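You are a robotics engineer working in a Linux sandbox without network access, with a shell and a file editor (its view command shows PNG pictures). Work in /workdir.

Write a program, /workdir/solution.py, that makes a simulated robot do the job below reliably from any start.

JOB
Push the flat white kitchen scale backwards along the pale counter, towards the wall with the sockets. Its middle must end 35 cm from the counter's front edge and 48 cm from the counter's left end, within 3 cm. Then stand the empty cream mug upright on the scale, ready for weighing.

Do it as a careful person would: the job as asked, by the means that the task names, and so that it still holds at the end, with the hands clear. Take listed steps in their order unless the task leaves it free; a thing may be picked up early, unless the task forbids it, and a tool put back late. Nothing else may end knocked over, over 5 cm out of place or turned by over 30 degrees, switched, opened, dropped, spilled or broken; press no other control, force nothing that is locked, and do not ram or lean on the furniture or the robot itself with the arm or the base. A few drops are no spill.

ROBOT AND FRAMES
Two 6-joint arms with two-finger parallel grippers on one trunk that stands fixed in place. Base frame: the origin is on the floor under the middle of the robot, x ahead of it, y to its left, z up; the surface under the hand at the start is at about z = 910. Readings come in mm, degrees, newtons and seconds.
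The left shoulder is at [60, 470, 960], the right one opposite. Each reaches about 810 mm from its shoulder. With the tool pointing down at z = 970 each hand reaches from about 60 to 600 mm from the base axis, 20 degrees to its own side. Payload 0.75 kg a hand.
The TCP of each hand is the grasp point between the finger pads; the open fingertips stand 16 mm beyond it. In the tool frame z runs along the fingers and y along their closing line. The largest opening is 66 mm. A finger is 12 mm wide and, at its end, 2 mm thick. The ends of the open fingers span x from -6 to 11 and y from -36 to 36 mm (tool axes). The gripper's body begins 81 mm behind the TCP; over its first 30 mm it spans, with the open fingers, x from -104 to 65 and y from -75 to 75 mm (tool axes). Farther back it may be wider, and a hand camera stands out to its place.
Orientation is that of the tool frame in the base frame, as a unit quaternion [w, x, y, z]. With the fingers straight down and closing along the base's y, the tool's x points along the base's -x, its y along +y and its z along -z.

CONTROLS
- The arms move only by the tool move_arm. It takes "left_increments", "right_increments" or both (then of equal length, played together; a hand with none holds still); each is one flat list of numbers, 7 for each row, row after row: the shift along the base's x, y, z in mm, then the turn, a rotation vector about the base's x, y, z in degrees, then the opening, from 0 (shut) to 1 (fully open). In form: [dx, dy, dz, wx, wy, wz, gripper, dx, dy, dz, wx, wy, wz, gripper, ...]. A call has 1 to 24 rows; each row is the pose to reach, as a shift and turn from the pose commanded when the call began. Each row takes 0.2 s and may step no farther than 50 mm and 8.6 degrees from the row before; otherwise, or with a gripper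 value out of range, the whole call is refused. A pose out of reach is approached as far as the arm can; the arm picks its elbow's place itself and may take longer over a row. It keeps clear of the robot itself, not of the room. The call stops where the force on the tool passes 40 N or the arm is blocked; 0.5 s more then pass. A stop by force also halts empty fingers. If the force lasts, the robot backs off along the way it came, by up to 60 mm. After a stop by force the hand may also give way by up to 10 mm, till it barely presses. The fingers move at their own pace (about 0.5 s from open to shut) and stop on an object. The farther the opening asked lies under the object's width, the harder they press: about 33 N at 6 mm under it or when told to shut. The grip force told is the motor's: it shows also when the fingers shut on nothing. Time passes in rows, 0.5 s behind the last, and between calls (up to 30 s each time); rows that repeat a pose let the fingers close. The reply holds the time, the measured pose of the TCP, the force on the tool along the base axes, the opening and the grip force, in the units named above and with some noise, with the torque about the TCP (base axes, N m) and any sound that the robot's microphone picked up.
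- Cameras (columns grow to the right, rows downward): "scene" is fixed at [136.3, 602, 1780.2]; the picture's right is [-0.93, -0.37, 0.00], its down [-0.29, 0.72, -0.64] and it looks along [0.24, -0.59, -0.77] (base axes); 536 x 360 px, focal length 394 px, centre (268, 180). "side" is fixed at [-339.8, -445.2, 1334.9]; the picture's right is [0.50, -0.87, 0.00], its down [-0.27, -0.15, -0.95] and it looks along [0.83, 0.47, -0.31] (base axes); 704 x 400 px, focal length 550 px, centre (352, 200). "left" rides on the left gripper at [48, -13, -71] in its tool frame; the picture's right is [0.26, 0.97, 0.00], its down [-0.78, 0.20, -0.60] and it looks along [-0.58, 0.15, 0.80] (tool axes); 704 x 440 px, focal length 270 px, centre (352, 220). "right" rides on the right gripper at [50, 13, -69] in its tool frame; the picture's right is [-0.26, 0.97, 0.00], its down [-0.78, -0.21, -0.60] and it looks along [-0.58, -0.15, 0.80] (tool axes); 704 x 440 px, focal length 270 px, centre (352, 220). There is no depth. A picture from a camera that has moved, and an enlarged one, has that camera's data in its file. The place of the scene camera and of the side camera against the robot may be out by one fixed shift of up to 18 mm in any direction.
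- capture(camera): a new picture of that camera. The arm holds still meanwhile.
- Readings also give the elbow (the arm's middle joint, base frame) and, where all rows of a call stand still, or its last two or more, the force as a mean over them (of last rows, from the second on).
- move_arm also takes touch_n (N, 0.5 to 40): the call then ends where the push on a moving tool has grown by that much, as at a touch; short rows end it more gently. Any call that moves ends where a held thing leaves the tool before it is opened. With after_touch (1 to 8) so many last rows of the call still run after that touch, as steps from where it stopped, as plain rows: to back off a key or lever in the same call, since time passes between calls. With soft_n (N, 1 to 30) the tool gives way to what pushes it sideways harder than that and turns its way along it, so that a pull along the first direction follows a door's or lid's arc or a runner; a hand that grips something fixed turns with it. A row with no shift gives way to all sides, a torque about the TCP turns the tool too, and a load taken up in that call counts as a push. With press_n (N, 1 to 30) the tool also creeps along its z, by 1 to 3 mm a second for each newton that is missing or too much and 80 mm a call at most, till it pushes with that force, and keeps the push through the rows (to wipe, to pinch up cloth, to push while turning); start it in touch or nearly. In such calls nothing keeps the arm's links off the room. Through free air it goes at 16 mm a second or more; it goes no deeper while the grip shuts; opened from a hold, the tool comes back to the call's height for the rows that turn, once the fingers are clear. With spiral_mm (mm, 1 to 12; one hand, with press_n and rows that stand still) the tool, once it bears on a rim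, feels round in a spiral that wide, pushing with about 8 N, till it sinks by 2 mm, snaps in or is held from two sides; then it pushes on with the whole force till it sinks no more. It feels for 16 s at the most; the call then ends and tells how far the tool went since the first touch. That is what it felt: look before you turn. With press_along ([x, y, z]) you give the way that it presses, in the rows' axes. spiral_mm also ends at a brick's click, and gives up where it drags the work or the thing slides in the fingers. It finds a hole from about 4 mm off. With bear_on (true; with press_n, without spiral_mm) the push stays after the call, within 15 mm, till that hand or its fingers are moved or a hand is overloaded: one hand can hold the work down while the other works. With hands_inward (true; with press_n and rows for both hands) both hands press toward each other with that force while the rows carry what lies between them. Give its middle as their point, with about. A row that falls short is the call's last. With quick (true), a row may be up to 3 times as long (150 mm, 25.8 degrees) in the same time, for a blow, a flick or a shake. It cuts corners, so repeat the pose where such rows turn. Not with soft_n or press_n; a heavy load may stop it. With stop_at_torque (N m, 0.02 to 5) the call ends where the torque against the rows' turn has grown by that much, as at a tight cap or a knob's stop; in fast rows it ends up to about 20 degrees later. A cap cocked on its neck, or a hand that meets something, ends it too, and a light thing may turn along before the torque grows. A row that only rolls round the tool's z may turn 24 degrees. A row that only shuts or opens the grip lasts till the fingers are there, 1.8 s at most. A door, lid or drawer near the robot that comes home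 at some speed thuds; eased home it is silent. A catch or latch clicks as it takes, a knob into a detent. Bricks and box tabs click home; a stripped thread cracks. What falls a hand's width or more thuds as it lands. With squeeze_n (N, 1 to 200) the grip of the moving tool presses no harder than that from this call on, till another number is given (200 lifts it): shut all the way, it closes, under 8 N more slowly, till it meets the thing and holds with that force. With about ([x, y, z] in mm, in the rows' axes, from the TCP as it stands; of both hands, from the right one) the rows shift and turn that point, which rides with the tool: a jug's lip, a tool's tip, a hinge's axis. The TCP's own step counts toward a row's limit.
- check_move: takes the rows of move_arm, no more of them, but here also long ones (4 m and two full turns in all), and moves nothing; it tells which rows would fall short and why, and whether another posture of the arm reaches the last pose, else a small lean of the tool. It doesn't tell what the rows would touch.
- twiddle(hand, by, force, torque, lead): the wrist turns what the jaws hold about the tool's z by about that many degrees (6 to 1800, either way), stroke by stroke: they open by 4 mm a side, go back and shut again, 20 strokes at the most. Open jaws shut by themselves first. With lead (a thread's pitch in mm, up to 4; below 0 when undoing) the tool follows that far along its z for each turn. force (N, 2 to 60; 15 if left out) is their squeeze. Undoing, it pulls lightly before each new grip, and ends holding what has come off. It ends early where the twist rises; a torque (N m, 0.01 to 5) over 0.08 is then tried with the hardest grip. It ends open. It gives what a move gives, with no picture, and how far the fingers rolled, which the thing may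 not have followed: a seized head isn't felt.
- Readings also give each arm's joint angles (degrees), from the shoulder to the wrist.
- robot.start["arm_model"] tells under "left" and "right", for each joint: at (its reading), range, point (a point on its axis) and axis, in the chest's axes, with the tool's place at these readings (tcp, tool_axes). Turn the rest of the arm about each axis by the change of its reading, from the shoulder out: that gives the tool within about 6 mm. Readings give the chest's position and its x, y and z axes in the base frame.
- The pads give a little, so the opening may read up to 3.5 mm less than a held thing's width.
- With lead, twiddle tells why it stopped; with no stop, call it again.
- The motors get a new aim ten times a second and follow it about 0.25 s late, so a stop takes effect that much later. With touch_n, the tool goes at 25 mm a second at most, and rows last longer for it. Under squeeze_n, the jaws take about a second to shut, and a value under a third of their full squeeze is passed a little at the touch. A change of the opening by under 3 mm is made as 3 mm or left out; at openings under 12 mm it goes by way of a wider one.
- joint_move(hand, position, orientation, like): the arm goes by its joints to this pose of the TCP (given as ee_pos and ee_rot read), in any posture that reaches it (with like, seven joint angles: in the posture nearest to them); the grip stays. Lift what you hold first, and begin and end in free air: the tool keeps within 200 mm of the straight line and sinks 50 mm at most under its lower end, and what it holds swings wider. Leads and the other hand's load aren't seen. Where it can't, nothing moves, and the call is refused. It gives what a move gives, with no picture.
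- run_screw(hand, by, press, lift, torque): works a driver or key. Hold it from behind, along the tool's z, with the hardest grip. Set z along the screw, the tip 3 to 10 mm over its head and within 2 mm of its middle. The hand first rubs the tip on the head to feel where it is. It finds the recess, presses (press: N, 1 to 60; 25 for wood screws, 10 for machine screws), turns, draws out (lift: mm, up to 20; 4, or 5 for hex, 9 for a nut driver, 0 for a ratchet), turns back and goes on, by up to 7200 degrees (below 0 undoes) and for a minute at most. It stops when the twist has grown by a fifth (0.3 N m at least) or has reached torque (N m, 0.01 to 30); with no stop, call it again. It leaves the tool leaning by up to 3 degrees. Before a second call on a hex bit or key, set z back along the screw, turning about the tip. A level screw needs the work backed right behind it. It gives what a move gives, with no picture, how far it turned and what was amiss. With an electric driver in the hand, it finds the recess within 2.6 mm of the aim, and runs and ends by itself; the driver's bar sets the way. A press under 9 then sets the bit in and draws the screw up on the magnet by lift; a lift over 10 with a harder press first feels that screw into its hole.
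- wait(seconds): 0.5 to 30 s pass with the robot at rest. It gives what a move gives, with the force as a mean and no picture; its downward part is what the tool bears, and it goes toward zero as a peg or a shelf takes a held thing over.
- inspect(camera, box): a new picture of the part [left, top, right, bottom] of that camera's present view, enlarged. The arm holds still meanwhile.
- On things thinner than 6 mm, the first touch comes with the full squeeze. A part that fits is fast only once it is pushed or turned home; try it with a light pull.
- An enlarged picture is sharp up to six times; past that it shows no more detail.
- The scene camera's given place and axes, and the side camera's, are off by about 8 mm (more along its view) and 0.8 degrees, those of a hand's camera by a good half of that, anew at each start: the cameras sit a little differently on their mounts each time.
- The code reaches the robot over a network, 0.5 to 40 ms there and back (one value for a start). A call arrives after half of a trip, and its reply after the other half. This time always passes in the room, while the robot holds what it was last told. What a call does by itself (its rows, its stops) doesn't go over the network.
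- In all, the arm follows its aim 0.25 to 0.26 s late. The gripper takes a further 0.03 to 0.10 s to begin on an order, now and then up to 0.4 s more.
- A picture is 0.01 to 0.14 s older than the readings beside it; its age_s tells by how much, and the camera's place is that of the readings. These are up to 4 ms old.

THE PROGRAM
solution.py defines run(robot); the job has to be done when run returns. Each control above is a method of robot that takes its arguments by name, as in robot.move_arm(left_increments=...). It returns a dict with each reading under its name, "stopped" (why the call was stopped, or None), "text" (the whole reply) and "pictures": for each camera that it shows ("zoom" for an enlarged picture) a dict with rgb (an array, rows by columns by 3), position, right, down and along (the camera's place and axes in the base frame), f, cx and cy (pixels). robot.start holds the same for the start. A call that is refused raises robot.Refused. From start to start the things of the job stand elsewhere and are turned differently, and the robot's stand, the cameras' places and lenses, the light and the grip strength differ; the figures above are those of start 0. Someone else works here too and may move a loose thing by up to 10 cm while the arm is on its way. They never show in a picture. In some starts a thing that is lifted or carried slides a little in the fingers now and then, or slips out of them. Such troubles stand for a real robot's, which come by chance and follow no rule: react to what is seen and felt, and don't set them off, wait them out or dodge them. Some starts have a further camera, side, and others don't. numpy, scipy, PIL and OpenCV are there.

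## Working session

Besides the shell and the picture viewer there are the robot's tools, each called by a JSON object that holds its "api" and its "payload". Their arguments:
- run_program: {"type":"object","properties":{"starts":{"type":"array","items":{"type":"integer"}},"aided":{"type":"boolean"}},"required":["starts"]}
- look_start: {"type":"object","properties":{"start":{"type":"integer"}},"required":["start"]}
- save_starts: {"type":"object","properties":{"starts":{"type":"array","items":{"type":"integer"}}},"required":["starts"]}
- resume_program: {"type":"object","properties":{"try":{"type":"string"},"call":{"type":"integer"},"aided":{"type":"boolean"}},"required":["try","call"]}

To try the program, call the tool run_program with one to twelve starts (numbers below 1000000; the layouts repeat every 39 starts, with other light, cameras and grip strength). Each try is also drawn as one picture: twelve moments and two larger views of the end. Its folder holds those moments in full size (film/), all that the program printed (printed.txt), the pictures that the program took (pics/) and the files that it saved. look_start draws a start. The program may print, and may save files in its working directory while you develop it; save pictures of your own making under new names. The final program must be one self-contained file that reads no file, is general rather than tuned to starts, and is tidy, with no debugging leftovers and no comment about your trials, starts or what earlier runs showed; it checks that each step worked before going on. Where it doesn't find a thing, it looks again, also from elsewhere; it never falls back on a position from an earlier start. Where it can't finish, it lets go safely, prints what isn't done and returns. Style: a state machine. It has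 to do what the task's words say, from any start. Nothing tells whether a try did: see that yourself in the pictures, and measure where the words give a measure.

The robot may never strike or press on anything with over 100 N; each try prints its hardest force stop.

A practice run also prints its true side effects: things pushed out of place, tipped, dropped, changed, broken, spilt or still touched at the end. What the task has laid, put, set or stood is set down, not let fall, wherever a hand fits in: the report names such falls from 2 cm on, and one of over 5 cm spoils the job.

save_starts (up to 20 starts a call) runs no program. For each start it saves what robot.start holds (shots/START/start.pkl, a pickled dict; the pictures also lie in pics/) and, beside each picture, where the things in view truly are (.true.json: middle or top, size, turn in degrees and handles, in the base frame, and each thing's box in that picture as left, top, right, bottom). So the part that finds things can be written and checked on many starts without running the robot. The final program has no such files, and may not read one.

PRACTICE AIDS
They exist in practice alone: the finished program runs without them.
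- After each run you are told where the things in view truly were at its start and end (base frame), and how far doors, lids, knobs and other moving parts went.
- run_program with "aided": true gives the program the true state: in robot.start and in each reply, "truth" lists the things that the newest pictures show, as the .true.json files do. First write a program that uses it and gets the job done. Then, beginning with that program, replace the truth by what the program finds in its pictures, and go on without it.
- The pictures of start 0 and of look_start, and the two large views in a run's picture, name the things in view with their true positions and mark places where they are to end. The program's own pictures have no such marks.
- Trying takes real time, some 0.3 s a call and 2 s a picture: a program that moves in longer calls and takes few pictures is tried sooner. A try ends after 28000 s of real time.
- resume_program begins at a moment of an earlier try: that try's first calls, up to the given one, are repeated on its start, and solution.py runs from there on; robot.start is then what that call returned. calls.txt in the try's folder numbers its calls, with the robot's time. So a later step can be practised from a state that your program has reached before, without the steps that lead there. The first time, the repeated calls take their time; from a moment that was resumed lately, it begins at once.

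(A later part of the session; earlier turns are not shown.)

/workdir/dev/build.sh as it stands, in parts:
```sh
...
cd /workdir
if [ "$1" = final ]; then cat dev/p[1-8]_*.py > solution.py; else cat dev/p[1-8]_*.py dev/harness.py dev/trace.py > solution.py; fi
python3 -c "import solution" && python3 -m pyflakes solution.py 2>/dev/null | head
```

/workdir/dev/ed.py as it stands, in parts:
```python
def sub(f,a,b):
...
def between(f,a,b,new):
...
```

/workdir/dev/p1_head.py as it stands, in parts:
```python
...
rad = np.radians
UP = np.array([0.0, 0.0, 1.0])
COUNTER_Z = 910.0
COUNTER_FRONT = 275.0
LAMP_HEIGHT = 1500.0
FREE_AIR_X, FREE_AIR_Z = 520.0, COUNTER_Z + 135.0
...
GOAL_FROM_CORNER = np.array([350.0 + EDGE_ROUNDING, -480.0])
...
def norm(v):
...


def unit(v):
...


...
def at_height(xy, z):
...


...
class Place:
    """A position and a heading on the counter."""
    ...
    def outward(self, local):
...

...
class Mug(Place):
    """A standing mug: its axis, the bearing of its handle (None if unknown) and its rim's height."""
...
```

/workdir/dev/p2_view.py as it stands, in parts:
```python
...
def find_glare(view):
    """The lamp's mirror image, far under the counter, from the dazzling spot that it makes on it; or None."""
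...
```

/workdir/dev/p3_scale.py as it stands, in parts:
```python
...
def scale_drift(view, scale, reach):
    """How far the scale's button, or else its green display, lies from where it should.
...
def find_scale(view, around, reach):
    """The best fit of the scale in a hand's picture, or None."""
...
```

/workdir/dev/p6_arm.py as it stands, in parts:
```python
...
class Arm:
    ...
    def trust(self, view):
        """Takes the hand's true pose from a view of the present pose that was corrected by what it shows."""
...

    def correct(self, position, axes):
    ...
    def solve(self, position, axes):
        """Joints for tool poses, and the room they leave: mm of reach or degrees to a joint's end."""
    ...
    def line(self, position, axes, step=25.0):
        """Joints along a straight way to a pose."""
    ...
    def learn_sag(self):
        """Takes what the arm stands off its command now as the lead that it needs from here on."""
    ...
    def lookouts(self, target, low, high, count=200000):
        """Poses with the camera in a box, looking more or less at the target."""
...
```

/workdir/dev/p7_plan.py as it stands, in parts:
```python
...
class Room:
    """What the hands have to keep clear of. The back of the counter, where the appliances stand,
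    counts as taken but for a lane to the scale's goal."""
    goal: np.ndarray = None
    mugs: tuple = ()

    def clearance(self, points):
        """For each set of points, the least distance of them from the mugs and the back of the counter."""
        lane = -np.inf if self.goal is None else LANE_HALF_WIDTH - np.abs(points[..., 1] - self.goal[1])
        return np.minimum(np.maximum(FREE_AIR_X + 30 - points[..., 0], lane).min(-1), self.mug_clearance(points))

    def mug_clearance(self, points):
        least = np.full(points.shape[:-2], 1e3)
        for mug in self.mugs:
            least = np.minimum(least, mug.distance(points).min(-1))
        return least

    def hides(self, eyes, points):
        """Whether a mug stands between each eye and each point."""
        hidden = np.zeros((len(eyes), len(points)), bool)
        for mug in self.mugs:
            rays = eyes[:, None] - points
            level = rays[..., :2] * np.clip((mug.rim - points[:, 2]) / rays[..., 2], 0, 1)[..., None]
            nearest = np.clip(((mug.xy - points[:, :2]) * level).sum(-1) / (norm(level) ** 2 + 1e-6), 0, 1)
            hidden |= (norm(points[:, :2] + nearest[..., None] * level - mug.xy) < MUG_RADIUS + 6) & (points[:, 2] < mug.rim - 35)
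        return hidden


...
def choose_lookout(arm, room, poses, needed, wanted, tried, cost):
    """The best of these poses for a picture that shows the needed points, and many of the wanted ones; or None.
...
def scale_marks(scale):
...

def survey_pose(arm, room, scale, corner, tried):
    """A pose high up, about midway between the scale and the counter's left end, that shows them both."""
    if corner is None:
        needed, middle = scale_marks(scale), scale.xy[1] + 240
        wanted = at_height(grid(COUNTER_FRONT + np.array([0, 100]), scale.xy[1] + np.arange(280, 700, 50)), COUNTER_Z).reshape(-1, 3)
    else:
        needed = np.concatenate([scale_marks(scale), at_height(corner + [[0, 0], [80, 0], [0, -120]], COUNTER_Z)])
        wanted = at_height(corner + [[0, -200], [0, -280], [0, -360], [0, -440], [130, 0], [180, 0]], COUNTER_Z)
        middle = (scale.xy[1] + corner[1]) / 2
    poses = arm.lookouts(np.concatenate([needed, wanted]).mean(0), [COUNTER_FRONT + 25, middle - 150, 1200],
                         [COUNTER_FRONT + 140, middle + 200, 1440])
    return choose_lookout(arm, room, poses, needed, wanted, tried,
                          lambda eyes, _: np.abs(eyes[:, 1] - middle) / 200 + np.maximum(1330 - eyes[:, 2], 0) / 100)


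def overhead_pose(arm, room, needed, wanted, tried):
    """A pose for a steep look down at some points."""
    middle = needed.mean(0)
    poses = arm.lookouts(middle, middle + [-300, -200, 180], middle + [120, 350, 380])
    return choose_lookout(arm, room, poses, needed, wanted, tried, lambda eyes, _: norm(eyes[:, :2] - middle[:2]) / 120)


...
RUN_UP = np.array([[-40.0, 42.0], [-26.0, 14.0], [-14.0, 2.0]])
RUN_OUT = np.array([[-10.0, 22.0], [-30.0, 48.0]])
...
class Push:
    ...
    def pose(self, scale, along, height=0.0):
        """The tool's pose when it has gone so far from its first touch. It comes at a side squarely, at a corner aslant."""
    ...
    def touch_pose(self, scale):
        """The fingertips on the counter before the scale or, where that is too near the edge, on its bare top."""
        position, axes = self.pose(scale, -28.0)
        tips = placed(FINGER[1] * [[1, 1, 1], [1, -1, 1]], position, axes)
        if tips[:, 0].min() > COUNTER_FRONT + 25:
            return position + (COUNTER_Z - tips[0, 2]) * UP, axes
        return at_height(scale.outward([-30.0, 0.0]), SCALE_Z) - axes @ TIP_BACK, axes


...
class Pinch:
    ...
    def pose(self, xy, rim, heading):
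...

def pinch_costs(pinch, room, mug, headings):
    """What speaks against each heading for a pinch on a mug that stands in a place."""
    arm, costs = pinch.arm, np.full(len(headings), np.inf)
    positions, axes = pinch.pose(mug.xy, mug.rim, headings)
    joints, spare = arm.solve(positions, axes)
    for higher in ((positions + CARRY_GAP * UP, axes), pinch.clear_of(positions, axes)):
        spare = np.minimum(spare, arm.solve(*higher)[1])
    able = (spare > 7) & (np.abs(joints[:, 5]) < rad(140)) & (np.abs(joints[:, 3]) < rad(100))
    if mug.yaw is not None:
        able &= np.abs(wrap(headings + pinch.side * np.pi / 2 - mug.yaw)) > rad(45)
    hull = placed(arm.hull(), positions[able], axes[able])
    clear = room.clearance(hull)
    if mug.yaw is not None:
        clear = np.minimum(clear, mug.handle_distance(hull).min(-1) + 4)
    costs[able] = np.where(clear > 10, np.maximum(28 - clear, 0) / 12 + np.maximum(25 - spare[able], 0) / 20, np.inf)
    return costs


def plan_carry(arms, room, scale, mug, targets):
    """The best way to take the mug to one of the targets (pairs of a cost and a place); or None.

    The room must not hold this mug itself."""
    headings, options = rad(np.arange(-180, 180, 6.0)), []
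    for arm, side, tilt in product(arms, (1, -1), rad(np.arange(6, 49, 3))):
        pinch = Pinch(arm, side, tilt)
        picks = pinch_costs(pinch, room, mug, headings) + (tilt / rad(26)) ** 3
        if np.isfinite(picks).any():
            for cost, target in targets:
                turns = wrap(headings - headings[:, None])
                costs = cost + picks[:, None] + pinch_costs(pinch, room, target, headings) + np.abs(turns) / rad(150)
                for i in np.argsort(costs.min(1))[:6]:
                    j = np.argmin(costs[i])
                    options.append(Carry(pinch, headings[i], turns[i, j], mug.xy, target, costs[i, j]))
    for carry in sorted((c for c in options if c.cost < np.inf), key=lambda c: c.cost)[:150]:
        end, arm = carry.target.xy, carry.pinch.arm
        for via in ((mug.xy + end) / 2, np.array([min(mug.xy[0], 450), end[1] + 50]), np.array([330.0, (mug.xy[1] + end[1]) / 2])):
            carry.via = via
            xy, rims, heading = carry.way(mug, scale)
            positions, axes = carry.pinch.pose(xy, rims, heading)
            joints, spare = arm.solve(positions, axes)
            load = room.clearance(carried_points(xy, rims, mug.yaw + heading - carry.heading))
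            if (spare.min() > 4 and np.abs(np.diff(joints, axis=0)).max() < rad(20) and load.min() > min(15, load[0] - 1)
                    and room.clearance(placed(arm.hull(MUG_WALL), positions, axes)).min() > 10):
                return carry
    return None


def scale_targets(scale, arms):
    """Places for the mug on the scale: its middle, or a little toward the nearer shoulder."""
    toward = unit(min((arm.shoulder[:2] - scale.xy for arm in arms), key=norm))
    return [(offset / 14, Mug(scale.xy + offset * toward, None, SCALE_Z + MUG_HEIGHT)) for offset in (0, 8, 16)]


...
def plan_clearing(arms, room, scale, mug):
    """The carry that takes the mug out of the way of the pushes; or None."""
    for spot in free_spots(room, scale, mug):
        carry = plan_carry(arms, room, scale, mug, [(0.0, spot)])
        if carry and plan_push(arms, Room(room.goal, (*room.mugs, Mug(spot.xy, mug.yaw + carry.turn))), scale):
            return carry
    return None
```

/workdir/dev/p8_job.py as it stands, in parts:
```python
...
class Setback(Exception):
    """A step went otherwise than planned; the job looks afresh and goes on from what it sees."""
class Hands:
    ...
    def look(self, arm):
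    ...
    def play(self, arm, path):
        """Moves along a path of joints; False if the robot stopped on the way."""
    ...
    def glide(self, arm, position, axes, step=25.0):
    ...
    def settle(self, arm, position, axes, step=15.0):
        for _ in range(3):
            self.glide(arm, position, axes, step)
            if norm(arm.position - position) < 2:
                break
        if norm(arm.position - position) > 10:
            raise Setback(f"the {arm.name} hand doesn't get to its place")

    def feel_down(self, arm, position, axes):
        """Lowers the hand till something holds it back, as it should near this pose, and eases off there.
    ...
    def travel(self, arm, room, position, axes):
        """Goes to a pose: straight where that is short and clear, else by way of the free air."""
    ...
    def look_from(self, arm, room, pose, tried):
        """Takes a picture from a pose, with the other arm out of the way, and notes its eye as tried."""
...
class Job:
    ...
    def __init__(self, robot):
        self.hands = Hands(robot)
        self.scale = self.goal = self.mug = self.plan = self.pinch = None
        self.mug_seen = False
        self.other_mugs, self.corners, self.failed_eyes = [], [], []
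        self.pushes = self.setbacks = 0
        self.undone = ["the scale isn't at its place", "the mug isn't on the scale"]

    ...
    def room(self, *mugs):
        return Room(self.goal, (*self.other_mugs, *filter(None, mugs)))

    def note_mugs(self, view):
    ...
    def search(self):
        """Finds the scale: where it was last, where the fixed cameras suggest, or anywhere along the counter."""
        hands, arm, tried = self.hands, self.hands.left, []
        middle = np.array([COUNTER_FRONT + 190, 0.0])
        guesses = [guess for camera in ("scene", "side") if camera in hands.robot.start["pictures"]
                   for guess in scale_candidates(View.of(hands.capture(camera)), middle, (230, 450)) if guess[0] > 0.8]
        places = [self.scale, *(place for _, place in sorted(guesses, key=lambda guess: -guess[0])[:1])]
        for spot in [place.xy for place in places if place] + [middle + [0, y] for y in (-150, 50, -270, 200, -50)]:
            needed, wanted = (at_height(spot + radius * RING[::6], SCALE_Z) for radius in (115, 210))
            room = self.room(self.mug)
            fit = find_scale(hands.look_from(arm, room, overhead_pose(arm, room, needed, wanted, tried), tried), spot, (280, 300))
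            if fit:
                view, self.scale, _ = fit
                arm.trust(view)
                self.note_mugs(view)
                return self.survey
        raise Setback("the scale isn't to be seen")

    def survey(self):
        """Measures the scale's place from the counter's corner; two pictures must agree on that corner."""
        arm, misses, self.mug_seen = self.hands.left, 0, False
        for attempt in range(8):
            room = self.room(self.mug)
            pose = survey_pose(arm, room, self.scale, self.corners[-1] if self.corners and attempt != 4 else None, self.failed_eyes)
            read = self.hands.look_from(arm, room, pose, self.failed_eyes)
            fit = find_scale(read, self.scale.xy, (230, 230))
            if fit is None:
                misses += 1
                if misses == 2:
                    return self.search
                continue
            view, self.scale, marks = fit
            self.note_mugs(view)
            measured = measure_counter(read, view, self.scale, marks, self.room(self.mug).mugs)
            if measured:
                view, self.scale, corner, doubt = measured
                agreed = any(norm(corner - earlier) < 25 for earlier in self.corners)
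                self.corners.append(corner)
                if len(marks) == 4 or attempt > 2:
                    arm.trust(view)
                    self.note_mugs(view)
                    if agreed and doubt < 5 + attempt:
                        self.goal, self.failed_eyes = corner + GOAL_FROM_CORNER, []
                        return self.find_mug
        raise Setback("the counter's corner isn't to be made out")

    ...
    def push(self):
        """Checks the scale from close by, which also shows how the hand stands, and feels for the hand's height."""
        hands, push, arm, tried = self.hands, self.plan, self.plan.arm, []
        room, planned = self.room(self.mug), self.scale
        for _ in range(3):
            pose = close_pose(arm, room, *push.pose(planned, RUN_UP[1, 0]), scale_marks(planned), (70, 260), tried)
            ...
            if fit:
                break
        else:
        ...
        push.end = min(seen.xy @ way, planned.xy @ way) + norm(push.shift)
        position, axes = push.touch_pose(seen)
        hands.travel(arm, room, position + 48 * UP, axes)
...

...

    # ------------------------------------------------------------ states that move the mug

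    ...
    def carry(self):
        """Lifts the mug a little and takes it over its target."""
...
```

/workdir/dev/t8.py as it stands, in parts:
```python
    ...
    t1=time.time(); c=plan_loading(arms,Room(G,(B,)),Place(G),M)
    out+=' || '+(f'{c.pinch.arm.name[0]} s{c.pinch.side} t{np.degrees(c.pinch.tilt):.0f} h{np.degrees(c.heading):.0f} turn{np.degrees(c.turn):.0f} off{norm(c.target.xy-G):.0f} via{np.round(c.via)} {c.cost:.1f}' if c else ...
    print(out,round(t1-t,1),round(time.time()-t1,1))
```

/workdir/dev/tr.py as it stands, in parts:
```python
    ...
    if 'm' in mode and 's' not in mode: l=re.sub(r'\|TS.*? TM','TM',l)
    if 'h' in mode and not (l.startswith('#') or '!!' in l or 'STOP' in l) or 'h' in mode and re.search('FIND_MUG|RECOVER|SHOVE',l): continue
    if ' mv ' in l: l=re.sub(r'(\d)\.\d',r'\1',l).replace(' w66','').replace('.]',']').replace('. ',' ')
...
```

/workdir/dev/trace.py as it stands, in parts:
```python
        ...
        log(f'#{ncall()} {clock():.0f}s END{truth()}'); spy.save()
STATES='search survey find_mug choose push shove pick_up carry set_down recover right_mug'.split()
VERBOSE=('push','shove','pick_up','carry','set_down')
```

```bash
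cd /workdir; cat > /tmp/e4.py <<'E'
import sys; sys.path.insert(0,'dev')
from ed import *
sub('p1_head.py',"LAMP_HEIGHT = 1500.0","LAMP_HEIGHT = 1400.0")
f='p7_plan.py'
sub(f,"    mugs: tuple = ()\n","    mugs: tuple = ()\n    glare: np.ndarray = None\n")
sub(f,'''        """Whether a mug stands between each eye and each point."""
        hidden = np.zeros((len(eyes), len(points)), bool)
''','''        """For each eye and each point, whether a mug stands between them or the lamp's glare lies on the point."""
        hidden = np.zeros((len(eyes), len(points)), bool)
        if self.glare is not None:
            hidden |= norm(unit(points - eyes[:, None]) - unit(self.glare - eyes)[:, None]) < rad(10)
''')
between(f,"def survey_pose(","def overhead_pose(",'''def survey_pose(arm, room, scale, corner, tried):
    """A pose high up, about midway between the scale and the counter's corner, that shows them both."""
    needed = np.concatenate([scale_marks(scale), at_height(corner + [[0, 0], [80, 0], [0, -120]], COUNTER_Z)])
    wanted = at_height(corner + [[0, -200], [0, -280], [0, -360], [0, -440], [130, 0], [180, 0], [0, 70], [80, 70]], COUNTER_Z)
    middle = (scale.xy[1] + corner[1]) / 2
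    poses = arm.lookouts(np.concatenate([needed, wanted]).mean(0), [COUNTER_FRONT + 25, middle - 200, 1200],
                         [COUNTER_FRONT + 140, middle + 200, 1460])
    return choose_lookout(arm, room, poses, needed, wanted, tried,
                          lambda eyes, _: np.abs(eyes[:, 1] - middle) / 200 + np.maximum(1330 - eyes[:, 2], 0) / 100)


''')
sub(f,"scale.outward([-30.0, 0.0])","scale.outward([-54.0, 0.0])")
sub(f,"if tips[:, 0].min() > COUNTER_FRONT + 25:","if tips[:, 0].max() > COUNTER_FRONT + 22:")
sub(f,"    able = (spare > 7) & (","    able = (spare > least_spare) & (")
sub(f,"def pinch_costs(pinch, room, mug, headings):\n    \"\"\"What speaks against each heading for a pinch on a mug that stands in a place.\"\"\"","def pinch_costs(pinch, room, mug, headings, least_spare):\n    \"\"\"What speaks against each heading for a pinch on a mug that stands in a place.\n\n    An arm near its full stretch is hard to steer, and its friction then reads as a large force.\"\"\"")
sub(f,"np.maximum(25 - spare[able], 0) / 20, np.inf)","(np.maximum(36 - spare[able], 0) / 13) ** 2, np.inf)")
sub(f,"pinch_costs(pinch, room, mug, headings) +","pinch_costs(pinch, room, mug, headings, 20) +")
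sub(f,"pinch_costs(pinch, room, target, headings) +","pinch_costs(pinch, room, target, headings, 6) +")
sub(f,"for offset in (0, 8, 16)]","for offset in (0, 12, 24)]")
sub(f,"[(offset / 14, Mug","[((offset / 15) ** 2, Mug")
sub(f,"Room(room.goal, (*room.mugs, Mug(spot.xy, mug.yaw + carry.turn)))","replace(room, mugs=(*room.mugs, Mug(spot.xy, mug.yaw + carry.turn)))")

f='p8_job.py'
sub(f,"self.other_mugs, self.corners, self.failed_eyes = [], [], []","self.other_mugs, self.corners, self.glares, self.failed_eyes = [], [], [], []")
sub(f,"        return Room(self.goal, (*self.other_mugs, *filter(None, mugs)))\n",'''        glare = np.median(self.glares, 0) if self.glares else None
        return Room(self.goal, (*self.other_mugs, *filter(None, mugs)), glare)

    def sight_scale(self, view, around):
        """Fits the scale in a picture from high up, and notes where the lamp's glare falls."""
        glare = find_glare(view)
        if glare is not None:
            self.glares.append(glare)
        fit = find_scale(view, around, (260, 280))
        if fit is None:
            self.hands.left.correct(*self.hands.left.reading)
        return fit

    def corner_guess(self, attempt):
        """Where the counter's corner was seen, or else one of the places beyond the things on it where it may be."""
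        if self.corners and attempt % 4 != 3:
            return self.corners[-1]
        nearest = max([self.scale.xy[1] + 480, *(mug.xy[1] + 130 for mug in self.room(self.mug).mugs)])
        return np.array([COUNTER_FRONT, nearest + (0, 100, 200, 50, -100)[attempt % 5]])
''')
sub(f,"fit = find_scale(hands.look_from(arm, room, overhead_pose(arm, room, needed, wanted, tried), tried), spot, (280, 300))","fit = self.sight_scale(hands.look_from(arm, room, overhead_pose(arm, room, needed, wanted, tried), tried), spot)")
sub(f,"self.corners[-1] if self.corners and attempt != 4 else None","self.corner_guess(attempt)")
sub(f,"fit = find_scale(read, self.scale.xy, (230, 230))","fit = self.sight_scale(read, self.scale.xy)")
sub(f,"if misses == 2:","if misses == 3:")
between(f,"                if len(marks) == 4 or attempt > 2:","        raise Setback(\"the counter's corner",'''                if agreed and doubt < 5 + attempt and (len(marks) == 4 or attempt > 2):
                    arm.trust(view)
                    self.note_mugs(view)
                    self.goal, self.failed_eyes = corner + GOAL_FROM_CORNER, []
                    return self.find_mug
''')
between(f,"        position, axes = push.touch_pose(seen)","    # ------------------------------------------------------------ states that move the mug",'''        hands.travel(arm, room, *push.pose(seen, *RUN_UP[0]))
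        self.check_scale(arm)
        return self.feel_height

    def check_scale(self, arm):
        """Makes sure that the scale lies where the hand is making for, and refines its place."""
        drift = scale_drift(self.hands.look(arm), self.scale, 15)
        if drift is None:
            raise Setback("the scale isn't before the fingers")
        self.scale = Place(self.scale.xy + drift, self.scale.yaw)

    def feel_height(self):
        """The scale is too flat for the height that pictures give, so the fingertips find it by a light touch."""
        hands, push, arm = self.hands, self.plan, self.plan.arm
        position, axes = push.touch_pose(self.scale)
        hands.glide(arm, position + 24 * UP, axes)
        self.check_scale(arm)
        hands.feel_down(arm, position, axes)
        arm.correct(at_height(arm.position[:2], position[2]), arm.axes)
        hands.glide(arm, position + 32 * UP, axes)
        return self.shove

    def shove(self):
        """Slides the scale in short strokes, for as long as a look after each shows that it goes along."""
        hands, push, arm = self.hands, self.plan, self.plan.arm
        for station in RUN_UP[:-1]:
            hands.glide(arm, *push.pose(self.scale, *station), 12.0)
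            self.check_scale(arm)
        start, way, stops = self.scale, unit(push.shift), 0
        hands.glide(arm, *push.pose(start, *RUN_UP[-1]), 8.0)
        self.pushes += 1
        length = push.end - start.xy @ way
        for along in np.linspace(0, length, 2 + int(length / 30)):
            position, axes = push.pose(start, along, 1.5 * stops)
            arrived = hands.play(arm, arm.line(position, axes, 8.0))
            behind = position - arm.position
            self.scale = Place(start.xy + max(along - behind[:2] @ way, 0) * way, start.yaw)
            stops += not arrived
            if stops > 2 or scale_drift(hands.look(arm), self.scale, 14) is None:
                break
            if arrived and norm(behind) < 15:
                arm.learn_sag()
        for station in RUN_OUT:
            hands.glide(arm, *push.pose(self.scale, *station), 12.0)
        return self.survey

''')
sub(f,"which also shows how the hand stands, and feels for the hand's height.","which also shows how the hand stands, and brings the hand before it.")
sub(f,"if norm(arm.position - position) < 2:","if norm(arm.position - position) < 3:")
sub('trace.py',"choose push shove","choose push feel_height shove")
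sub('trace.py',"VERBOSE=('push',","VERBOSE=('push','feel_height',")
sub('tr.py',"FIND_MUG|RECOVER|SHOVE","FIND_MUG|RECOVER|SHOVE|FEEL_H")
sub('t8.py',"via{np.round(c.via)}","sp{c.pinch.arm.solve(*c.pinch.pose(M.xy,M.rim+17,c.heading))[1]:.0f},{c.pinch.arm.solve(*c.pinch.pose(c.target.xy,c.target.rim+17,c.heading+c.turn))[1]:.0f} G{G[1]:.0f}")
E
python3 /tmp/e4.py; dev/build.sh; python3 dev/t8.py | cut -c1-150
```

```text
0 [141.  73.] | r h42 t6 [141.  73.] c23 || r s1 t36 h6 turn36 off0 sp79,37 G-180 3.0 0.0 0.4
1 [ 182. -104.] NONE || l s1 t6 h60 turn0 off340 sp85,76 G-130 0.1 0.6 7.5
2 [209. -70.] | l h-48 t30 [104. -70.] c27 | r h0 t12 [105.   0.] c99 || l s1 t6 h72 turn0 off340 sp84,69 G-130 0.0 0.7 7.4
3 [227.  60.] | r h30 t12 [166.  60.] c50 | r h0 t12 [61.  0.] c55 || r s1 t39 h48 turn0 off12 sp102,35 G-130 4.1 1.1 0.4
4 [163.  10.] | r h0 t12 [163.   7.] c94 || l s-1 t6 h-96 turn0 off313 sp132,49 G-130 0.1 0.0 7.7
5 [255.  35.] | r h30 t12 [97. 35.] c129 | r h0 t12 [158.   0.] c76 || r s1 t39 h66 turn-18 off12 sp88,35 G-130 4.3 1.3 0.4
6 [174.  71.] | r h30 t6 [174.  71.] c31 || r s1 t39 h54 turn-6 off12 sp82,35 G-130 4.2 0.0 0.4
7 [200. 100.] | r h36 t12 [200. 100.] c23 || r s1 t39 h42 turn0 off12 sp44,35 G-130 4.6 0.0 0.4
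8 [255. -51.] | r h-30 t6 [141. -51.] c87 | r h0 t12 [114.   0.] c99 || l s-1 t12 h-60 turn0 off297 sp44,62 G-130 0.6 0.8 7.0
9 [217.  52.] | r h30 t12 [144.  52.] c55 | r h0 t12 [73.  0.] c95 || r s1 t36 h96 turn-48 off0 sp55,38 G-180 3.0 1.4 0.4
10 [233.  -6.] | r h0 t12 [233.  -6.] c98 || l s-1 t6 h-78 turn0 off340 sp56,80 G-130 0.1 0.0 7.1
11 [158. -23.] | r h-42 t0 [ 42. -23.] c14 | r h0 t12 [116.   0.] c97 || r s-1 t39 h72 turn-54 off12 sp55,35 G-130 4.5 1.2 0.3
12 [262.  90.] | r h30 t6 [262.  90.] c31 || r s1 t36 h60 turn-12 off0 sp93,37 G-180 3.0 0.0 0.4
13 [186. -63.] NONE || l s-1 t9 h-126 turn0 off297 sp43,61 G-130 0.2 0.7 7.4
14 [259.  41.] | l h0 t12 [146.   0.] c59 | r h30 t36 [113.  41.] c27 || l s-1 t45 h-42 turn-6 off12 sp43,23 G70 7.5 1.8 4.9
15 [203. 110.] | r h42 t0 [203. 110.] c25 || r s1 t36 h42 turn0 off0 sp68,37 G-180 2.7 0.0 0.4
16 [206.  59.] | r h30 t12 [204.  64.] c34 || r s-1 t36 h54 turn-42 off0 sp100,37 G-180 3.0 0.7 0.3
17 [66. 23.] | r h30 t36 [66. 23.] c27 || l s-1 t45 h-90 turn42 off12 sp140,22 G70 7.3 0.7 6.9
18 [255.  68.] | r h30 t12 [188.  68.] c51 | r h0 t12 [67.  0.] c67 || r s-1 t39 h6 turn6 off12 sp97,35 G-130 4.2 1.1 0.4
19 [208. 133.] | r h60 t12 [135. 133.] c35 | r h0 t12 [73.  0.] c58 || r s1 t36 h72 turn-24 off0 sp99,37 G-180 2.9 0.7 0.4
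```

{"api": "run_program", "payload": {"starts": [3,7,14,17,1,11], "aided": true}}

```text
start 3: the program ran to its end; ended at 164 s after 119 calls; force stops 0; side effects: none; picture: runs/011_start3/film.png
truly, at the start (base frame, mm): kitchen scale middle [398.0, -190.0, 919.0], turned -90.0 degrees; tea counter worktop top [579.0, -400.0, 910.0], turned -90.0 degrees; mug middle [320.0, 24.0, 957.0], turned -24.0 degrees; teaspoon middle [370.0, -450.0, 917.0], turned 90.0 degrees; kitchen scale tare button middle [312.0, -245.0, 929.0], slid to -0.0 (shut 0.0, open 2.0); electric cooking pot heat dial middle [553.0, -460.0, 962.0], turned to 210.0 degrees (shut 210.0, open 0.0); mug middle [430.0, 233.0, 957.0], turned 90.0 degrees; dial middle [380.0, -620.0, 958.0], turned to 0.0 degrees (shut 0.0, open 355.0); electric cooking pot lid middle [683.0, -460.0, 1125.0], turned -90.0 degrees; kitchen timer middle [380.0, -620.0, 927.0], turned -90.0 degrees; electric cooking pot middle [683.0, -460.0, 1005.0], turned -90.0 degrees; kettle lid middle [671.0, 185.0, 1125.0], turned to -0.0 degrees (shut 0.0, open 82.0); kettle switch middle [573.0, 133.0, 948.0], turned to 0.0 degrees (shut 0.0, open 14.0); kettle middle [670.0, 157.0, 1024.0], turned -90.0 degrees; kettle base middle [670.0, 188.0, 921.0], turned -90.0 degrees
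truly, at the end (base frame, mm): kitchen scale middle [625.0, -119.0, 919.0], turned -86.0 degrees; tea counter worktop top [579.0, -400.0, 910.0], turned -90.0 degrees; mug middle [641.0, -120.0, 975.0], turned -23.0 degrees; dial middle [380.0, -620.0, 958.0], turned to 0.0 degrees (shut 0.0, open 355.0); teaspoon middle [370.0, -450.0, 917.0], turned 90.0 degrees; kitchen timer middle [380.0, -620.0, 927.0], turned -90.0 degrees; electric cooking pot heat dial middle [553.0, -460.0, 962.0], turned to 210.0 degrees (shut 210.0, open 0.0); mug middle [430.0, 233.0, 957.0], turned 90.0 degrees; electric cooking pot lid middle [683.0, -460.0, 1125.0], turned -90.0 degrees; electric cooking pot middle [683.0, -460.0, 1005.0], turned -90.0 degrees
truly, parts that move: kitchen scale tare button slides from 0 (shut) to 2 (open) mm: -0 at the start, -0 to -0 on the way, -0 at the end; electric cooking pot heat dial turns from 210 (shut) to 0 (open) degrees: 210 at the start, 210 to 210 on the way, 210 at the end; dial turns from 0 (shut) to 355 (open) degrees: 0 at the start, 0 to 0 on the way, 0 at the end; kettle lid turns from 0 (shut) to 82 (open) degrees: -0 at the start, -0 to -0 on the way, -0 at the end; kettle switch turns from 0 (shut) to 14 (open) degrees: 0 at the start, 0 to 0 on the way, 0 at the end; top tea counter drawer slides from 0 (shut) to 475 (open) mm: 0 at the start, 0 to 0 on the way, 0 at the end; second tea counter drawer slides from 0 (shut) to 475 (open) mm: 0 at the start, 0 to 0 on the way, 0 at the end
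Done.

start 7: the program ran to its end; ended at 392 s after 235 calls; force stops 15, the hardest at 54 N; side effects: none; picture: runs/011_start7/film.png
truly, at the start (base frame, mm): kitchen scale middle [425.0, -230.0, 919.0], turned -90.0 degrees; tea counter worktop top [579.0, -400.0, 910.0], turned -90.0 degrees; mug middle [337.0, 61.0, 957.0], turned -69.0 degrees; kitchen scale tare button middle [339.0, -285.0, 929.0], slid to -0.0 (shut 0.0, open 2.0); teaspoon middle [370.0, -450.0, 917.0], turned 90.0 degrees; electric cooking pot heat dial middle [553.0, -460.0, 962.0], turned to 210.0 degrees (shut 210.0, open 0.0); mug middle [356.0, 268.0, 957.0], turned 90.0 degrees; dial middle [380.0, -620.0, 958.0], turned to 0.0 degrees (shut 0.0, open 355.0); electric cooking pot lid middle [683.0, -460.0, 1125.0], turned -90.0 degrees; kitchen timer middle [380.0, -620.0, 927.0], turned -90.0 degrees; electric cooking pot middle [683.0, -460.0, 1005.0], turned -90.0 degrees; kettle lid middle [671.0, 185.0, 1125.0], turned to -0.0 degrees (shut 0.0, open 82.0); kettle switch middle [573.0, 133.0, 948.0], turned to 0.0 degrees (shut 0.0, open 14.0); kettle middle [670.0, 157.0, 1024.0], turned -90.0 degrees; kettle base middle [670.0, 188.0, 921.0], turned -90.0 degrees
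truly, at the end (base frame, mm): kitchen scale middle [608.0, -127.0, 919.0], turned -90.0 degrees; tea counter worktop top [579.0, -400.0, 910.0], turned -90.0 degrees; mug middle [337.0, 61.0, 957.0], turned -69.0 degrees; teaspoon middle [370.0, -450.0, 917.0], turned 90.0 degrees; dial middle [380.0, -620.0, 958.0], turned to 0.0 degrees (shut 0.0, open 355.0); kitchen timer middle [380.0, -620.0, 927.0], turned -90.0 degrees; mug middle [356.0, 268.0, 957.0], turned 90.0 degrees; electric cooking pot heat dial middle [553.0, -460.0, 962.0], turned to 210.0 degrees (shut 210.0, open 0.0); electric cooking pot lid middle [683.0, -460.0, 1125.0], turned -90.0 degrees; electric cooking pot middle [683.0, -460.0, 1005.0], turned -90.0 degrees; kitchen scale tare button middle [522.0, -182.0, 929.0], slid to -0.0 (shut 0.0, open 2.0)
truly, parts that move: kitchen scale tare button slides from 0 (shut) to 2 (open) mm: -0 at the start, -0 to -0 on the way, -0 at the end; electric cooking pot heat dial turns from 210 (shut) to 0 (open) degrees: 210 at the start, 210 to 210 on the way, 210 at the end; dial turns from 0 (shut) to 355 (open) degrees: 0 at the start, 0 to 0 on the way, 0 at the end; kettle lid turns from 0 (shut) to 82 (open) degrees: -0 at the start, -0 to -0 on the way, -0 at the end; kettle switch turns from 0 (shut) to 14 (open) degrees: 0 at the start, 0 to 0 on the way, 0 at the end; top tea counter drawer slides from 0 (shut) to 475 (open) mm: 0 at the start, 0 to 0 on the way, 0 at the end; second tea counter drawer slides from 0 (shut) to 475 (open) mm: 0 at the start, 0 to 0 on the way, 0 at the end; left tea counter cupboard door turns from 0 (shut) to 94 (open) degrees: 0 at the start, 0 to 0 on the way, 0 at the end
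feel_height: the right hand felt nothing under it
feel_height: the right hand felt nothing under it
feel_height: the right hand felt nothing under it
feel_height: the right hand felt nothing under it
feel_height: the right hand felt nothing under it
push: the scale isn't where it was
pick_up: the mug doesn't show from close by
pick_up: the mug doesn't show from close by
pick_up: the mug isn't where it was
Not done: the mug isn't on the scale

start 14: the program ran to its end; ended at 172 s after 119 calls; force stops 0; side effects: none; picture: runs/011_start14/film.png
truly, at the start (base frame, mm): kitchen scale middle [366.0, 29.0, 919.0], turned -90.0 degrees; tea counter worktop top [579.0, -200.0, 910.0], turned -90.0 degrees; mug middle [343.0, 203.0, 957.0], turned -180.0 degrees; kitchen scale tare button middle [280.0, -26.0, 929.0], slid to -0.0 (shut 0.0, open 2.0); teaspoon middle [370.0, -250.0, 917.0], turned 90.0 degrees; mug middle [430.0, 370.0, 957.0], turned 90.0 degrees; kettle switch middle [573.0, 333.0, 948.0], turned to 0.0 degrees (shut 0.0, open 14.0); electric cooking pot heat dial middle [553.0, -260.0, 962.0], turned to 210.0 degrees (shut 210.0, open 0.0); dial middle [380.0, -420.0, 958.0], turned to 0.0 degrees (shut 0.0, open 355.0); top tea counter drawer middle [516.0, 238.0, 787.0], slid to 0.0 (shut 0.0, open 475.0); kitchen timer middle [380.0, -420.0, 927.0], turned -90.0 degrees; kettle lid middle [671.0, 385.0, 1125.0], turned to -0.0 degrees (shut 0.0, open 82.0); kettle middle [670.0, 357.0, 1024.0], turned -90.0 degrees; electric cooking pot lid middle [683.0, -260.0, 1125.0], turned -90.0 degrees
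truly, at the end (base frame, mm): kitchen scale middle [628.0, 68.0, 919.0], turned -96.0 degrees; tea counter worktop top [579.0, -200.0, 910.0], turned -90.0 degrees; mug middle [632.0, 50.0, 975.0], turned -82.0 degrees; dial middle [380.0, -420.0, 958.0], turned to 0.0 degrees (shut 0.0, open 355.0); kitchen timer middle [380.0, -420.0, 927.0], turned -90.0 degrees; mug middle [430.0, 370.0, 957.0], turned 90.0 degrees; teaspoon middle [370.0, -250.0, 917.0], turned 90.0 degrees; induction plate heat dial middle [429.0, -760.0, 947.0], turned to 210.0 degrees (shut 210.0, open 0.0); kettle switch middle [573.0, 333.0, 948.0], turned to 0.0 degrees (shut 0.0, open 14.0); electric cooking pot heat dial middle [553.0, -260.0, 962.0], turned to 210.0 degrees (shut 210.0, open 0.0); kettle lid middle [671.0, 385.0, 1125.0], turned to -0.0 degrees (shut 0.0, open 82.0); induction plate middle [605.0, -680.0, 942.0], turned -90.0 degrees; kettle middle [670.0, 357.0, 1024.0], turned -90.0 degrees
truly, parts that move: kitchen scale tare button slides from 0 (shut) to 2 (open) mm: -0 at the start, -0 to -0 on the way, -0 at the end; kettle switch turns from 0 (shut) to 14 (open) degrees: 0 at the start, 0 to 0 on the way, 0 at the end; electric cooking pot heat dial turns from 210 (shut) to 0 (open) degrees: 210 at the start, 210 to 210 on the way, 210 at the end; dial turns from 0 (shut) to 355 (open) degrees: 0 at the start, 0 to 0 on the way, 0 at the end; top tea counter drawer slides from 0 (shut) to 475 (open) mm: 0 at the start, 0 to 0 on the way, 0 at the end; kettle lid turns from 0 (shut) to 82 (open) degrees: -0 at the start, -0 to -0 on the way, -0 at the end; induction plate heat dial turns from 210 (shut) to 0 (open) degrees: 210 at the start, 210 to 210 on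 the way, 210 at the end; second tea counter drawer slides from 0 (shut) to 475 (open) mm: 0 at the start, 0 to 0 on the way, 0 at the end
Done.

start 17: the program ran to its end; ended at 120 s after 78 calls; force stops 0; side effects: none; picture: runs/011_start17/film.png
truly, at the start (base frame, mm): kitchen scale middle [559.0, 47.0, 919.0], turned -90.0 degrees; tea counter worktop top [579.0, -200.0, 910.0], turned -90.0 degrees; mug middle [318.0, 221.0, 957.0], turned -30.0 degrees; teaspoon middle [370.0, -250.0, 917.0], turned 90.0 degrees; kitchen scale tare button middle [473.0, -8.0, 929.0], slid to -0.0 (shut 0.0, open 2.0); mug middle [478.0, 468.0, 957.0], turned 90.0 degrees; kettle switch middle [573.0, 333.0, 948.0], turned to 0.0 degrees (shut 0.0, open 14.0); electric cooking pot heat dial middle [553.0, -260.0, 962.0], turned to 210.0 degrees (shut 210.0, open 0.0); kettle lid middle [671.0, 385.0, 1125.0], turned to -0.0 degrees (shut 0.0, open 82.0); top tea counter drawer middle [516.0, 238.0, 787.0], slid to 0.0 (shut 0.0, open 475.0); kettle middle [670.0, 357.0, 1024.0], turned -90.0 degrees; dial middle [380.0, -420.0, 958.0], turned to 0.0 degrees (shut 0.0, open 355.0); kitchen timer middle [380.0, -420.0, 927.0], turned -90.0 degrees; kettle base middle [670.0, 388.0, 921.0], turned -90.0 degrees; electric cooking pot lid middle [683.0, -260.0, 1125.0], turned -90.0 degrees
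truly, at the end (base frame, mm): kitchen scale middle [617.0, 64.0, 919.0], turned -91.0 degrees; tea counter worktop top [579.0, -200.0, 910.0], turned -90.0 degrees; mug middle [628.0, 57.0, 975.0], turned -72.0 degrees; dial middle [380.0, -420.0, 958.0], turned to 0.0 degrees (shut 0.0, open 355.0); kitchen timer middle [380.0, -420.0, 927.0], turned -90.0 degrees; mug middle [478.0, 468.0, 957.0], turned 90.0 degrees; teaspoon middle [370.0, -250.0, 917.0], turned 90.0 degrees; induction plate heat dial middle [429.0, -760.0, 947.0], turned to 210.0 degrees (shut 210.0, open 0.0); kettle switch middle [573.0, 333.0, 948.0], turned to 0.0 degrees (shut 0.0, open 14.0); electric cooking pot heat dial middle [553.0, -260.0, 962.0], turned to 210.0 degrees (shut 210.0, open 0.0); kettle lid middle [671.0, 385.0, 1125.0], turned to -0.0 degrees (shut 0.0, open 82.0); induction plate middle [605.0, -680.0, 942.0], turned -90.0 degrees; kettle middle [670.0, 357.0, 1024.0], turned -90.0 degrees
truly, parts that move: kitchen scale tare button slides from 0 (shut) to 2 (open) mm: -0 at the start, -0 to -0 on the way, -0 at the end; kettle switch turns from 0 (shut) to 14 (open) degrees: 0 at the start, 0 to 0 on the way, 0 at the end; electric cooking pot heat dial turns from 210 (shut) to 0 (open) degrees: 210 at the start, 210 to 210 on the way, 210 at the end; kettle lid turns from 0 (shut) to 82 (open) degrees: -0 at the start, -0 to -0 on the way, -0 at the end; top tea counter drawer slides from 0 (shut) to 475 (open) mm: 0 at the start, 0 to 0 on the way, 0 at the end; dial turns from 0 (shut) to 355 (open) degrees: 0 at the start, 0 to 0 on the way, 0 at the end; second tea counter drawer slides from 0 (shut) to 475 (open) mm: 0 at the start, 0 to 0 on the way,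 0 at the end; induction plate heat dial turns from 210 (shut) to 0 (open) degrees: 210 at the start, 210 to 210 on the way, 210 at the end
Done.

start 1: the program ran to its end; ended at 259 s after 170 calls; force stops 3, the hardest at 40 N; side effects: none; picture: runs/011_start1/film.png
truly, at the start (base frame, mm): kitchen scale middle [443.0, -26.0, 919.0], turned -90.0 degrees; tea counter worktop top [579.0, -400.0, 910.0], turned -90.0 degrees; mug middle [397.0, 129.0, 957.0], turned -165.0 degrees; kitchen scale tare button middle [357.0, -81.0, 929.0], slid to -0.0 (shut 0.0, open 2.0); teaspoon middle [370.0, -450.0, 917.0], turned 90.0 degrees; mug middle [500.0, 268.0, 957.0], turned 90.0 degrees; kettle switch middle [573.0, 133.0, 948.0], turned to 0.0 degrees (shut 0.0, open 14.0); electric cooking pot heat dial middle [553.0, -460.0, 962.0], turned to 210.0 degrees (shut 210.0, open 0.0); kettle lid middle [671.0, 185.0, 1125.0], turned to -0.0 degrees (shut 0.0, open 82.0); top tea counter drawer middle [516.0, 38.0, 787.0], slid to 0.0 (shut 0.0, open 475.0); kettle middle [670.0, 157.0, 1024.0], turned -90.0 degrees
truly, at the end (base frame, mm): kitchen scale middle [625.0, -125.0, 919.0], turned -88.0 degrees; tea counter worktop top [579.0, -400.0, 910.0], turned -90.0 degrees; mug middle [606.0, -127.0, 975.0], turned -178.0 degrees; teaspoon middle [370.0, -450.0, 917.0], turned 90.0 degrees; dial middle [380.0, -620.0, 958.0], turned to 0.0 degrees (shut 0.0, open 355.0); kitchen timer middle [380.0, -620.0, 927.0], turned -90.0 degrees; electric cooking pot heat dial middle [553.0, -460.0, 962.0], turned to 210.0 degrees (shut 210.0, open 0.0); mug middle [500.0, 268.0, 957.0], turned 90.0 degrees; electric cooking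 pot lid middle [683.0, -460.0, 1125.0], turned -90.0 degrees; electric cooking pot middle [683.0, -460.0, 1005.0], turned -90.0 degrees
truly, parts that move: kitchen scale tare button slides from 0 (shut) to 2 (open) mm: -0 at the start, -0 to -0 on the way, -0 at the end; kettle switch turns from 0 (shut) to 14 (open) degrees: 0 at the start, 0 to 0 on the way, 0 at the end; electric cooking pot heat dial turns from 210 (shut) to 0 (open) degrees: 210 at the start, 210 to 210 on the way, 210 at the end; kettle lid turns from 0 (shut) to 82 (open) degrees: -0 at the start, -0 to -0 on the way, -0 at the end; top tea counter drawer slides from 0 (shut) to 475 (open) mm: 0 at the start, 0 to 0 on the way, 0 at the end; dial turns from 0 (shut) to 355 (open) degrees: 0 at the start, 0 to 0 on the way, 0 at the end; second tea counter drawer slides from 0 (shut) to 475 (open) mm: 0 at the start, 0 to 0 on the way, 0 at the end
Done.

start 11: the program ran to its end; ended at 183 s after 119 calls; force stops 0; side effects: none; picture: runs/011_start11/film.png
truly, at the start (base frame, mm): kitchen scale middle [467.0, -107.0, 919.0], turned -90.0 degrees; tea counter worktop top [579.0, -400.0, 910.0], turned -90.0 degrees; mug middle [320.0, 87.0, 957.0], turned 166.0 degrees; kitchen scale tare button middle [381.0, -162.0, 929.0], slid to -0.0 (shut 0.0, open 2.0); mug middle [509.0, 268.0, 957.0], turned 90.0 degrees; kettle switch middle [573.0, 133.0, 948.0], turned to 0.0 degrees (shut 0.0, open 14.0); teaspoon middle [370.0, -450.0, 917.0], turned 90.0 degrees; top tea counter drawer middle [516.0, 38.0, 787.0], slid to 0.0 (shut 0.0, open 475.0); kettle lid middle [670.0, 185.0, 1125.0], turned to -0.0 degrees (shut 0.0, open 82.0); kettle middle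 [670.0, 157.0, 1024.0], turned -90.0 degrees; electric cooking pot heat dial middle [553.0, -460.0, 962.0], turned to 210.0 degrees (shut 210.0, open 0.0); kettle base middle [670.0, 188.0, 921.0], turned -90.0 degrees
truly, at the end (base frame, mm): kitchen scale middle [626.0, -131.0, 919.0], turned -89.0 degrees; tea counter worktop top [579.0, -400.0, 910.0], turned -90.0 degrees; mug middle [647.0, -128.0, 975.0], turned 75.0 degrees; teaspoon middle [370.0, -450.0, 917.0], turned 90.0 degrees; dial middle [380.0, -620.0, 958.0], turned to 0.0 degrees (shut 0.0, open 355.0); kitchen timer middle [380.0, -620.0, 927.0], turned -90.0 degrees; electric cooking pot heat dial middle [553.0, -460.0, 962.0], turned to 210.0 degrees (shut 210.0, open 0.0); mug middle [509.0, 268.0, 957.0], turned 90.0 degrees; electric cooking pot lid middle [683.0, -460.0, 1125.0], turned -90.0 degrees; electric cooking pot middle [683.0, -460.0, 1005.0], turned -90.0 degrees
truly, parts that move: kitchen scale tare button slides from 0 (shut) to 2 (open) mm: -0 at the start, -0 to -0 on the way, -0 at the end; kettle switch turns from 0 (shut) to 14 (open) degrees: 0 at the start, 0 to 0 on the way, 0 at the end; top tea counter drawer slides from 0 (shut) to 475 (open) mm: 0 at the start, 0 to 0 on the way, 0 at the end; kettle lid turns from 0 (shut) to 82 (open) degrees: -0 at the start, -0 to -0 on the way, -0 at the end; electric cooking pot heat dial turns from 210 (shut) to 0 (open) degrees: 210 at the start, 210 to 210 on the way, 210 at the end; dial turns from 0 (shut) to 355 (open) degrees: 0 at the start, 0 to 0 on the way, 0 at the end; wall cupboard light button slides from 0 (shut) to 2 (open) mm: -0 at the start, -0 to -0 on the way, -0 at the end; second tea counter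 drawer slides from 0 (shut) to 475 (open) mm: 0 at the start, 0 to 0 on the way, 0 at the end
Done.
```

```bash
cd /workdir; python3 dev/tr.py 011_start7 0 300 sh | grep -v STOP | cut -c1-130; python3 dev/tr.py 011_start7 48 64 s | cut -c1-110
```

```text
#0 0s SEARCH |TS[425. -230.]0
#6 10s SURVEY |TS[425. -230.]0 d[-7. -6.]-0.8
#11 20s CHOOSE miss[200. 102.1] others[([361. , 248.7])] |TS[425. -230.]0 d[4.2 -4.7]0.1
#11 20s PUSH right hold36 tilt12 shift[200.8 100.5] |TS[425. -230.]0 d[4.2 -4.7]0.1
 !! Setback('the right hand felt nothing under it')
#25 40s SURVEY |TS[425. -230.]0 d[-8.5 -1.7]0.1
#29 50s CHOOSE miss[200. 103.2] others[([356.5, 250.8])] |TS[425. -230.]0 d[1.6 -3.1]0.3
#29 50s PUSH right hold36 tilt12 shift[201. 101.2] |TS[425. -230.]0 d[1.6 -3.1]0.3
 !! Setback('the right hand felt nothing under it')
#43 70s SURVEY |TS[425. -230.]0 d[-8.1 -0.5]0.3
#47 80s CHOOSE miss[199.7 104.8] others[([356.5, 251.])] |TS[425. -230.]0 d[2.2 -3.3]0.2
#47 80s PUSH right hold54 tilt12 shift[127.3 104.6] |TS[425. -230.]0 d[2.2 -3.3]0.2
 !! Setback('the right hand felt nothing under it')
#61 101s SURVEY |TS[425. -230.]0 d[-7.6 -2.2]0.2
#65 111s CHOOSE miss[199.8 104.4] others[([356.5, 252.])] |TS[425. -230.]0 d[2.3 -2.3]0.2
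#65 111s PUSH right hold54 tilt12 shift[126.6 104.1] |TS[425. -230.]0 d[2.3 -2.3]0.2
 !! Setback('the right hand felt nothing under it')
#79 133s SURVEY |TS[425. -230.]0 d[-8.5 -2.4]0.2
#83 143s CHOOSE miss[199.6 104.9] others[([356.5, 251.7])] |TS[425. -230.]0 d[1.4 -2.6]0.3
#83 143s PUSH right hold54 tilt12 shift[126.4 104.4] |TS[425. -230.]0 d[1.4 -2.6]0.3
 !! Setback('the right hand felt nothing under it')
#97 165s SURVEY |TS[425. -230.]0 d[-11.5 -3.3]0.3
#101 175s CHOOSE miss[199.2 105.8] others[([356.5, 250.4])] |TS[425. -230.]0 d[1.9 -2.9]0.2
#101 175s PUSH right hold54 tilt12 shift[128.2 105.5] |TS[425. -230.]0 d[1.9 -2.9]0.2
 !! Setback("the scale isn't where it was")
#105 187s SURVEY |TS[425. -230.]0 d[-20.2 -2.8]-3.0
#109 197s CHOOSE miss[199.4 105.7] others[([356.5, 250.4])] |TS[425. -230.]0 d[0.2 -2.6]0.4
#109 197s PUSH right hold54 tilt12 shift[127.1 105.2] |TS[425. -230.]0 d[0.2 -2.6]0.4
#144 235s SURVEY |TS[542. -134.]-4 d[-6.5 3.4]4.4
#148 244s CHOOSE miss[82. 6.4] others[([356.5, 250.7])] |TS[542. -134.]-4 d[3.4 -0.6]-0.1
#148 244s PUSH right hold0 tilt12 shift[47.3 -3.4] |TS[542. -134.]-4 d[3.4 -0.6]-0.1
#174 275s SURVEY |TS[574. -131.]-2 d[-3.4 -9.4]-2.1
#178 284s CHOOSE miss[50.3 2.2] others[([359.5, 251.4])] |TS[574. -131.]-2 d[6.1 -0.9]-0.4
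#178 284s PUSH right hold0 tilt12 shift[50.3 0.1] |TS[574. -131.]-2 d[6.1 -0.9]-0.4
#204 314s SURVEY |TS[608. -127.]0 d[-3. -12.6]-2.4
#208 324s CHOOSE miss[16.2 -2.4] others[([358. , 249.6])] |TS[608. -127.]0 d[4.8 -1.3]-0.3
#208 324s PICK_UP right s1 t33 h36 turn12 to[612.8 -128.3]1023.0 |TS[608. -127.]0 d[4.8 -1.3]-0.3
 !! Setback("the mug doesn't show from close by")
#215 337s SURVEY |TS[608. -127.]0 d[4.8 -1.3]-0.3
#218 346s CHOOSE miss[16.1 -4.3] others[([359.5, 249.])] |TS[608. -127.]0 d[6.7 -1.6]-0.2
#218 346s PICK_UP right s1 t33 h42 turn6 to[614.7 -128.6]1023.0 |TS[608. -127.]0 d[6.7 -1.6]-0.2
 !! Setback("the mug doesn't show from close by")
#225 359s SURVEY |TS[608. -127.]0 d[6.7 -1.6]-0.2
#228 368s CHOOSE miss[15.8 -2.6] others[([359.5, 250.4])] |TS[608. -127.]0 d[6.8 -0.5]-0.5
#228 368s PICK_UP right s1 t33 h42 turn6 to[614.8 -127.5]1023.0 |TS[608. -127.]0 d[6.8 -0.5]-0.5
 !! Setback("the mug isn't where it was")
#231 378s SURVEY |TS[608. -127.]0 d[6.8 -0.5]-0.5
#235 392s END |TS[608. -127.]0 d[6.5 -1.1]-0.2
 #48 mv l at[264 477 1123] err[-5 -2 -6] F[10 -1 7] 
 #49 mv r at[271 -354 1062] err[0 -2 -1] F[2 -0 7] 
 #50 mv r at[270 -353 1014] err[-0 -0 -0] F[1 -1 8] 
 #51 pic right |TS[425. -230.]0 d[2.2 -3.3]0.2
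 trust r dP[0. 0. -1.8] dA[-0.5 1.1 -0.6] tw[-1.2 2.7 2.8] tcp[0. 0. -2.5] calTrue
 #52 mv r at[290 -326 976] err[-2 0 0] F[-0 0 8] 
 #53 pic right |TS[425. -230.]0 d[-17.4 2.]0.2
#53 92s FEEL_HEIGHT |TS[425. -230.]0 d[-11.5 -0.4]0.2
 #54 mv r at[308 -321 949] err[0 -1 -1] F[0 1 7] 
 #55 pic right |TS[425. -230.]0 d[-11.5 -0.4]0.2
 #56 mv r at[308 -319 940] err[0 0 1] F[1 -0 9] 
 #57 mv r at[307 -320 931] err[-0 -0 0] F[1 2 7] 
 #58 mv r at[307 -320 928] err[0 0 5] F[-2 -3 29] 
 #59 mv r at[307 -320 928] err[-0 0 13] F[-0 -1 4] STOP stopped in row 4 (right hand): the force on the tool p
 #60 mv r at[307 -320 929] err[-0 0 21] F[-0 0 4] STOP stopped in row 4 (right hand): the force on the tool pa
 #61 mv r at[307 -319 929] err[-0 0 30] F[0 -1 5] STOP stopped in row 4 (right hand): the force on the tool pa
 !! Setback('the right hand felt nothing under it')
#61 101s RECOVER |TS[425. -230.]0 d[-7.6 -2.2]0.2
#61 101s SURVEY |TS[425. -230.]0 d[-7.6 -2.2]0.2
```

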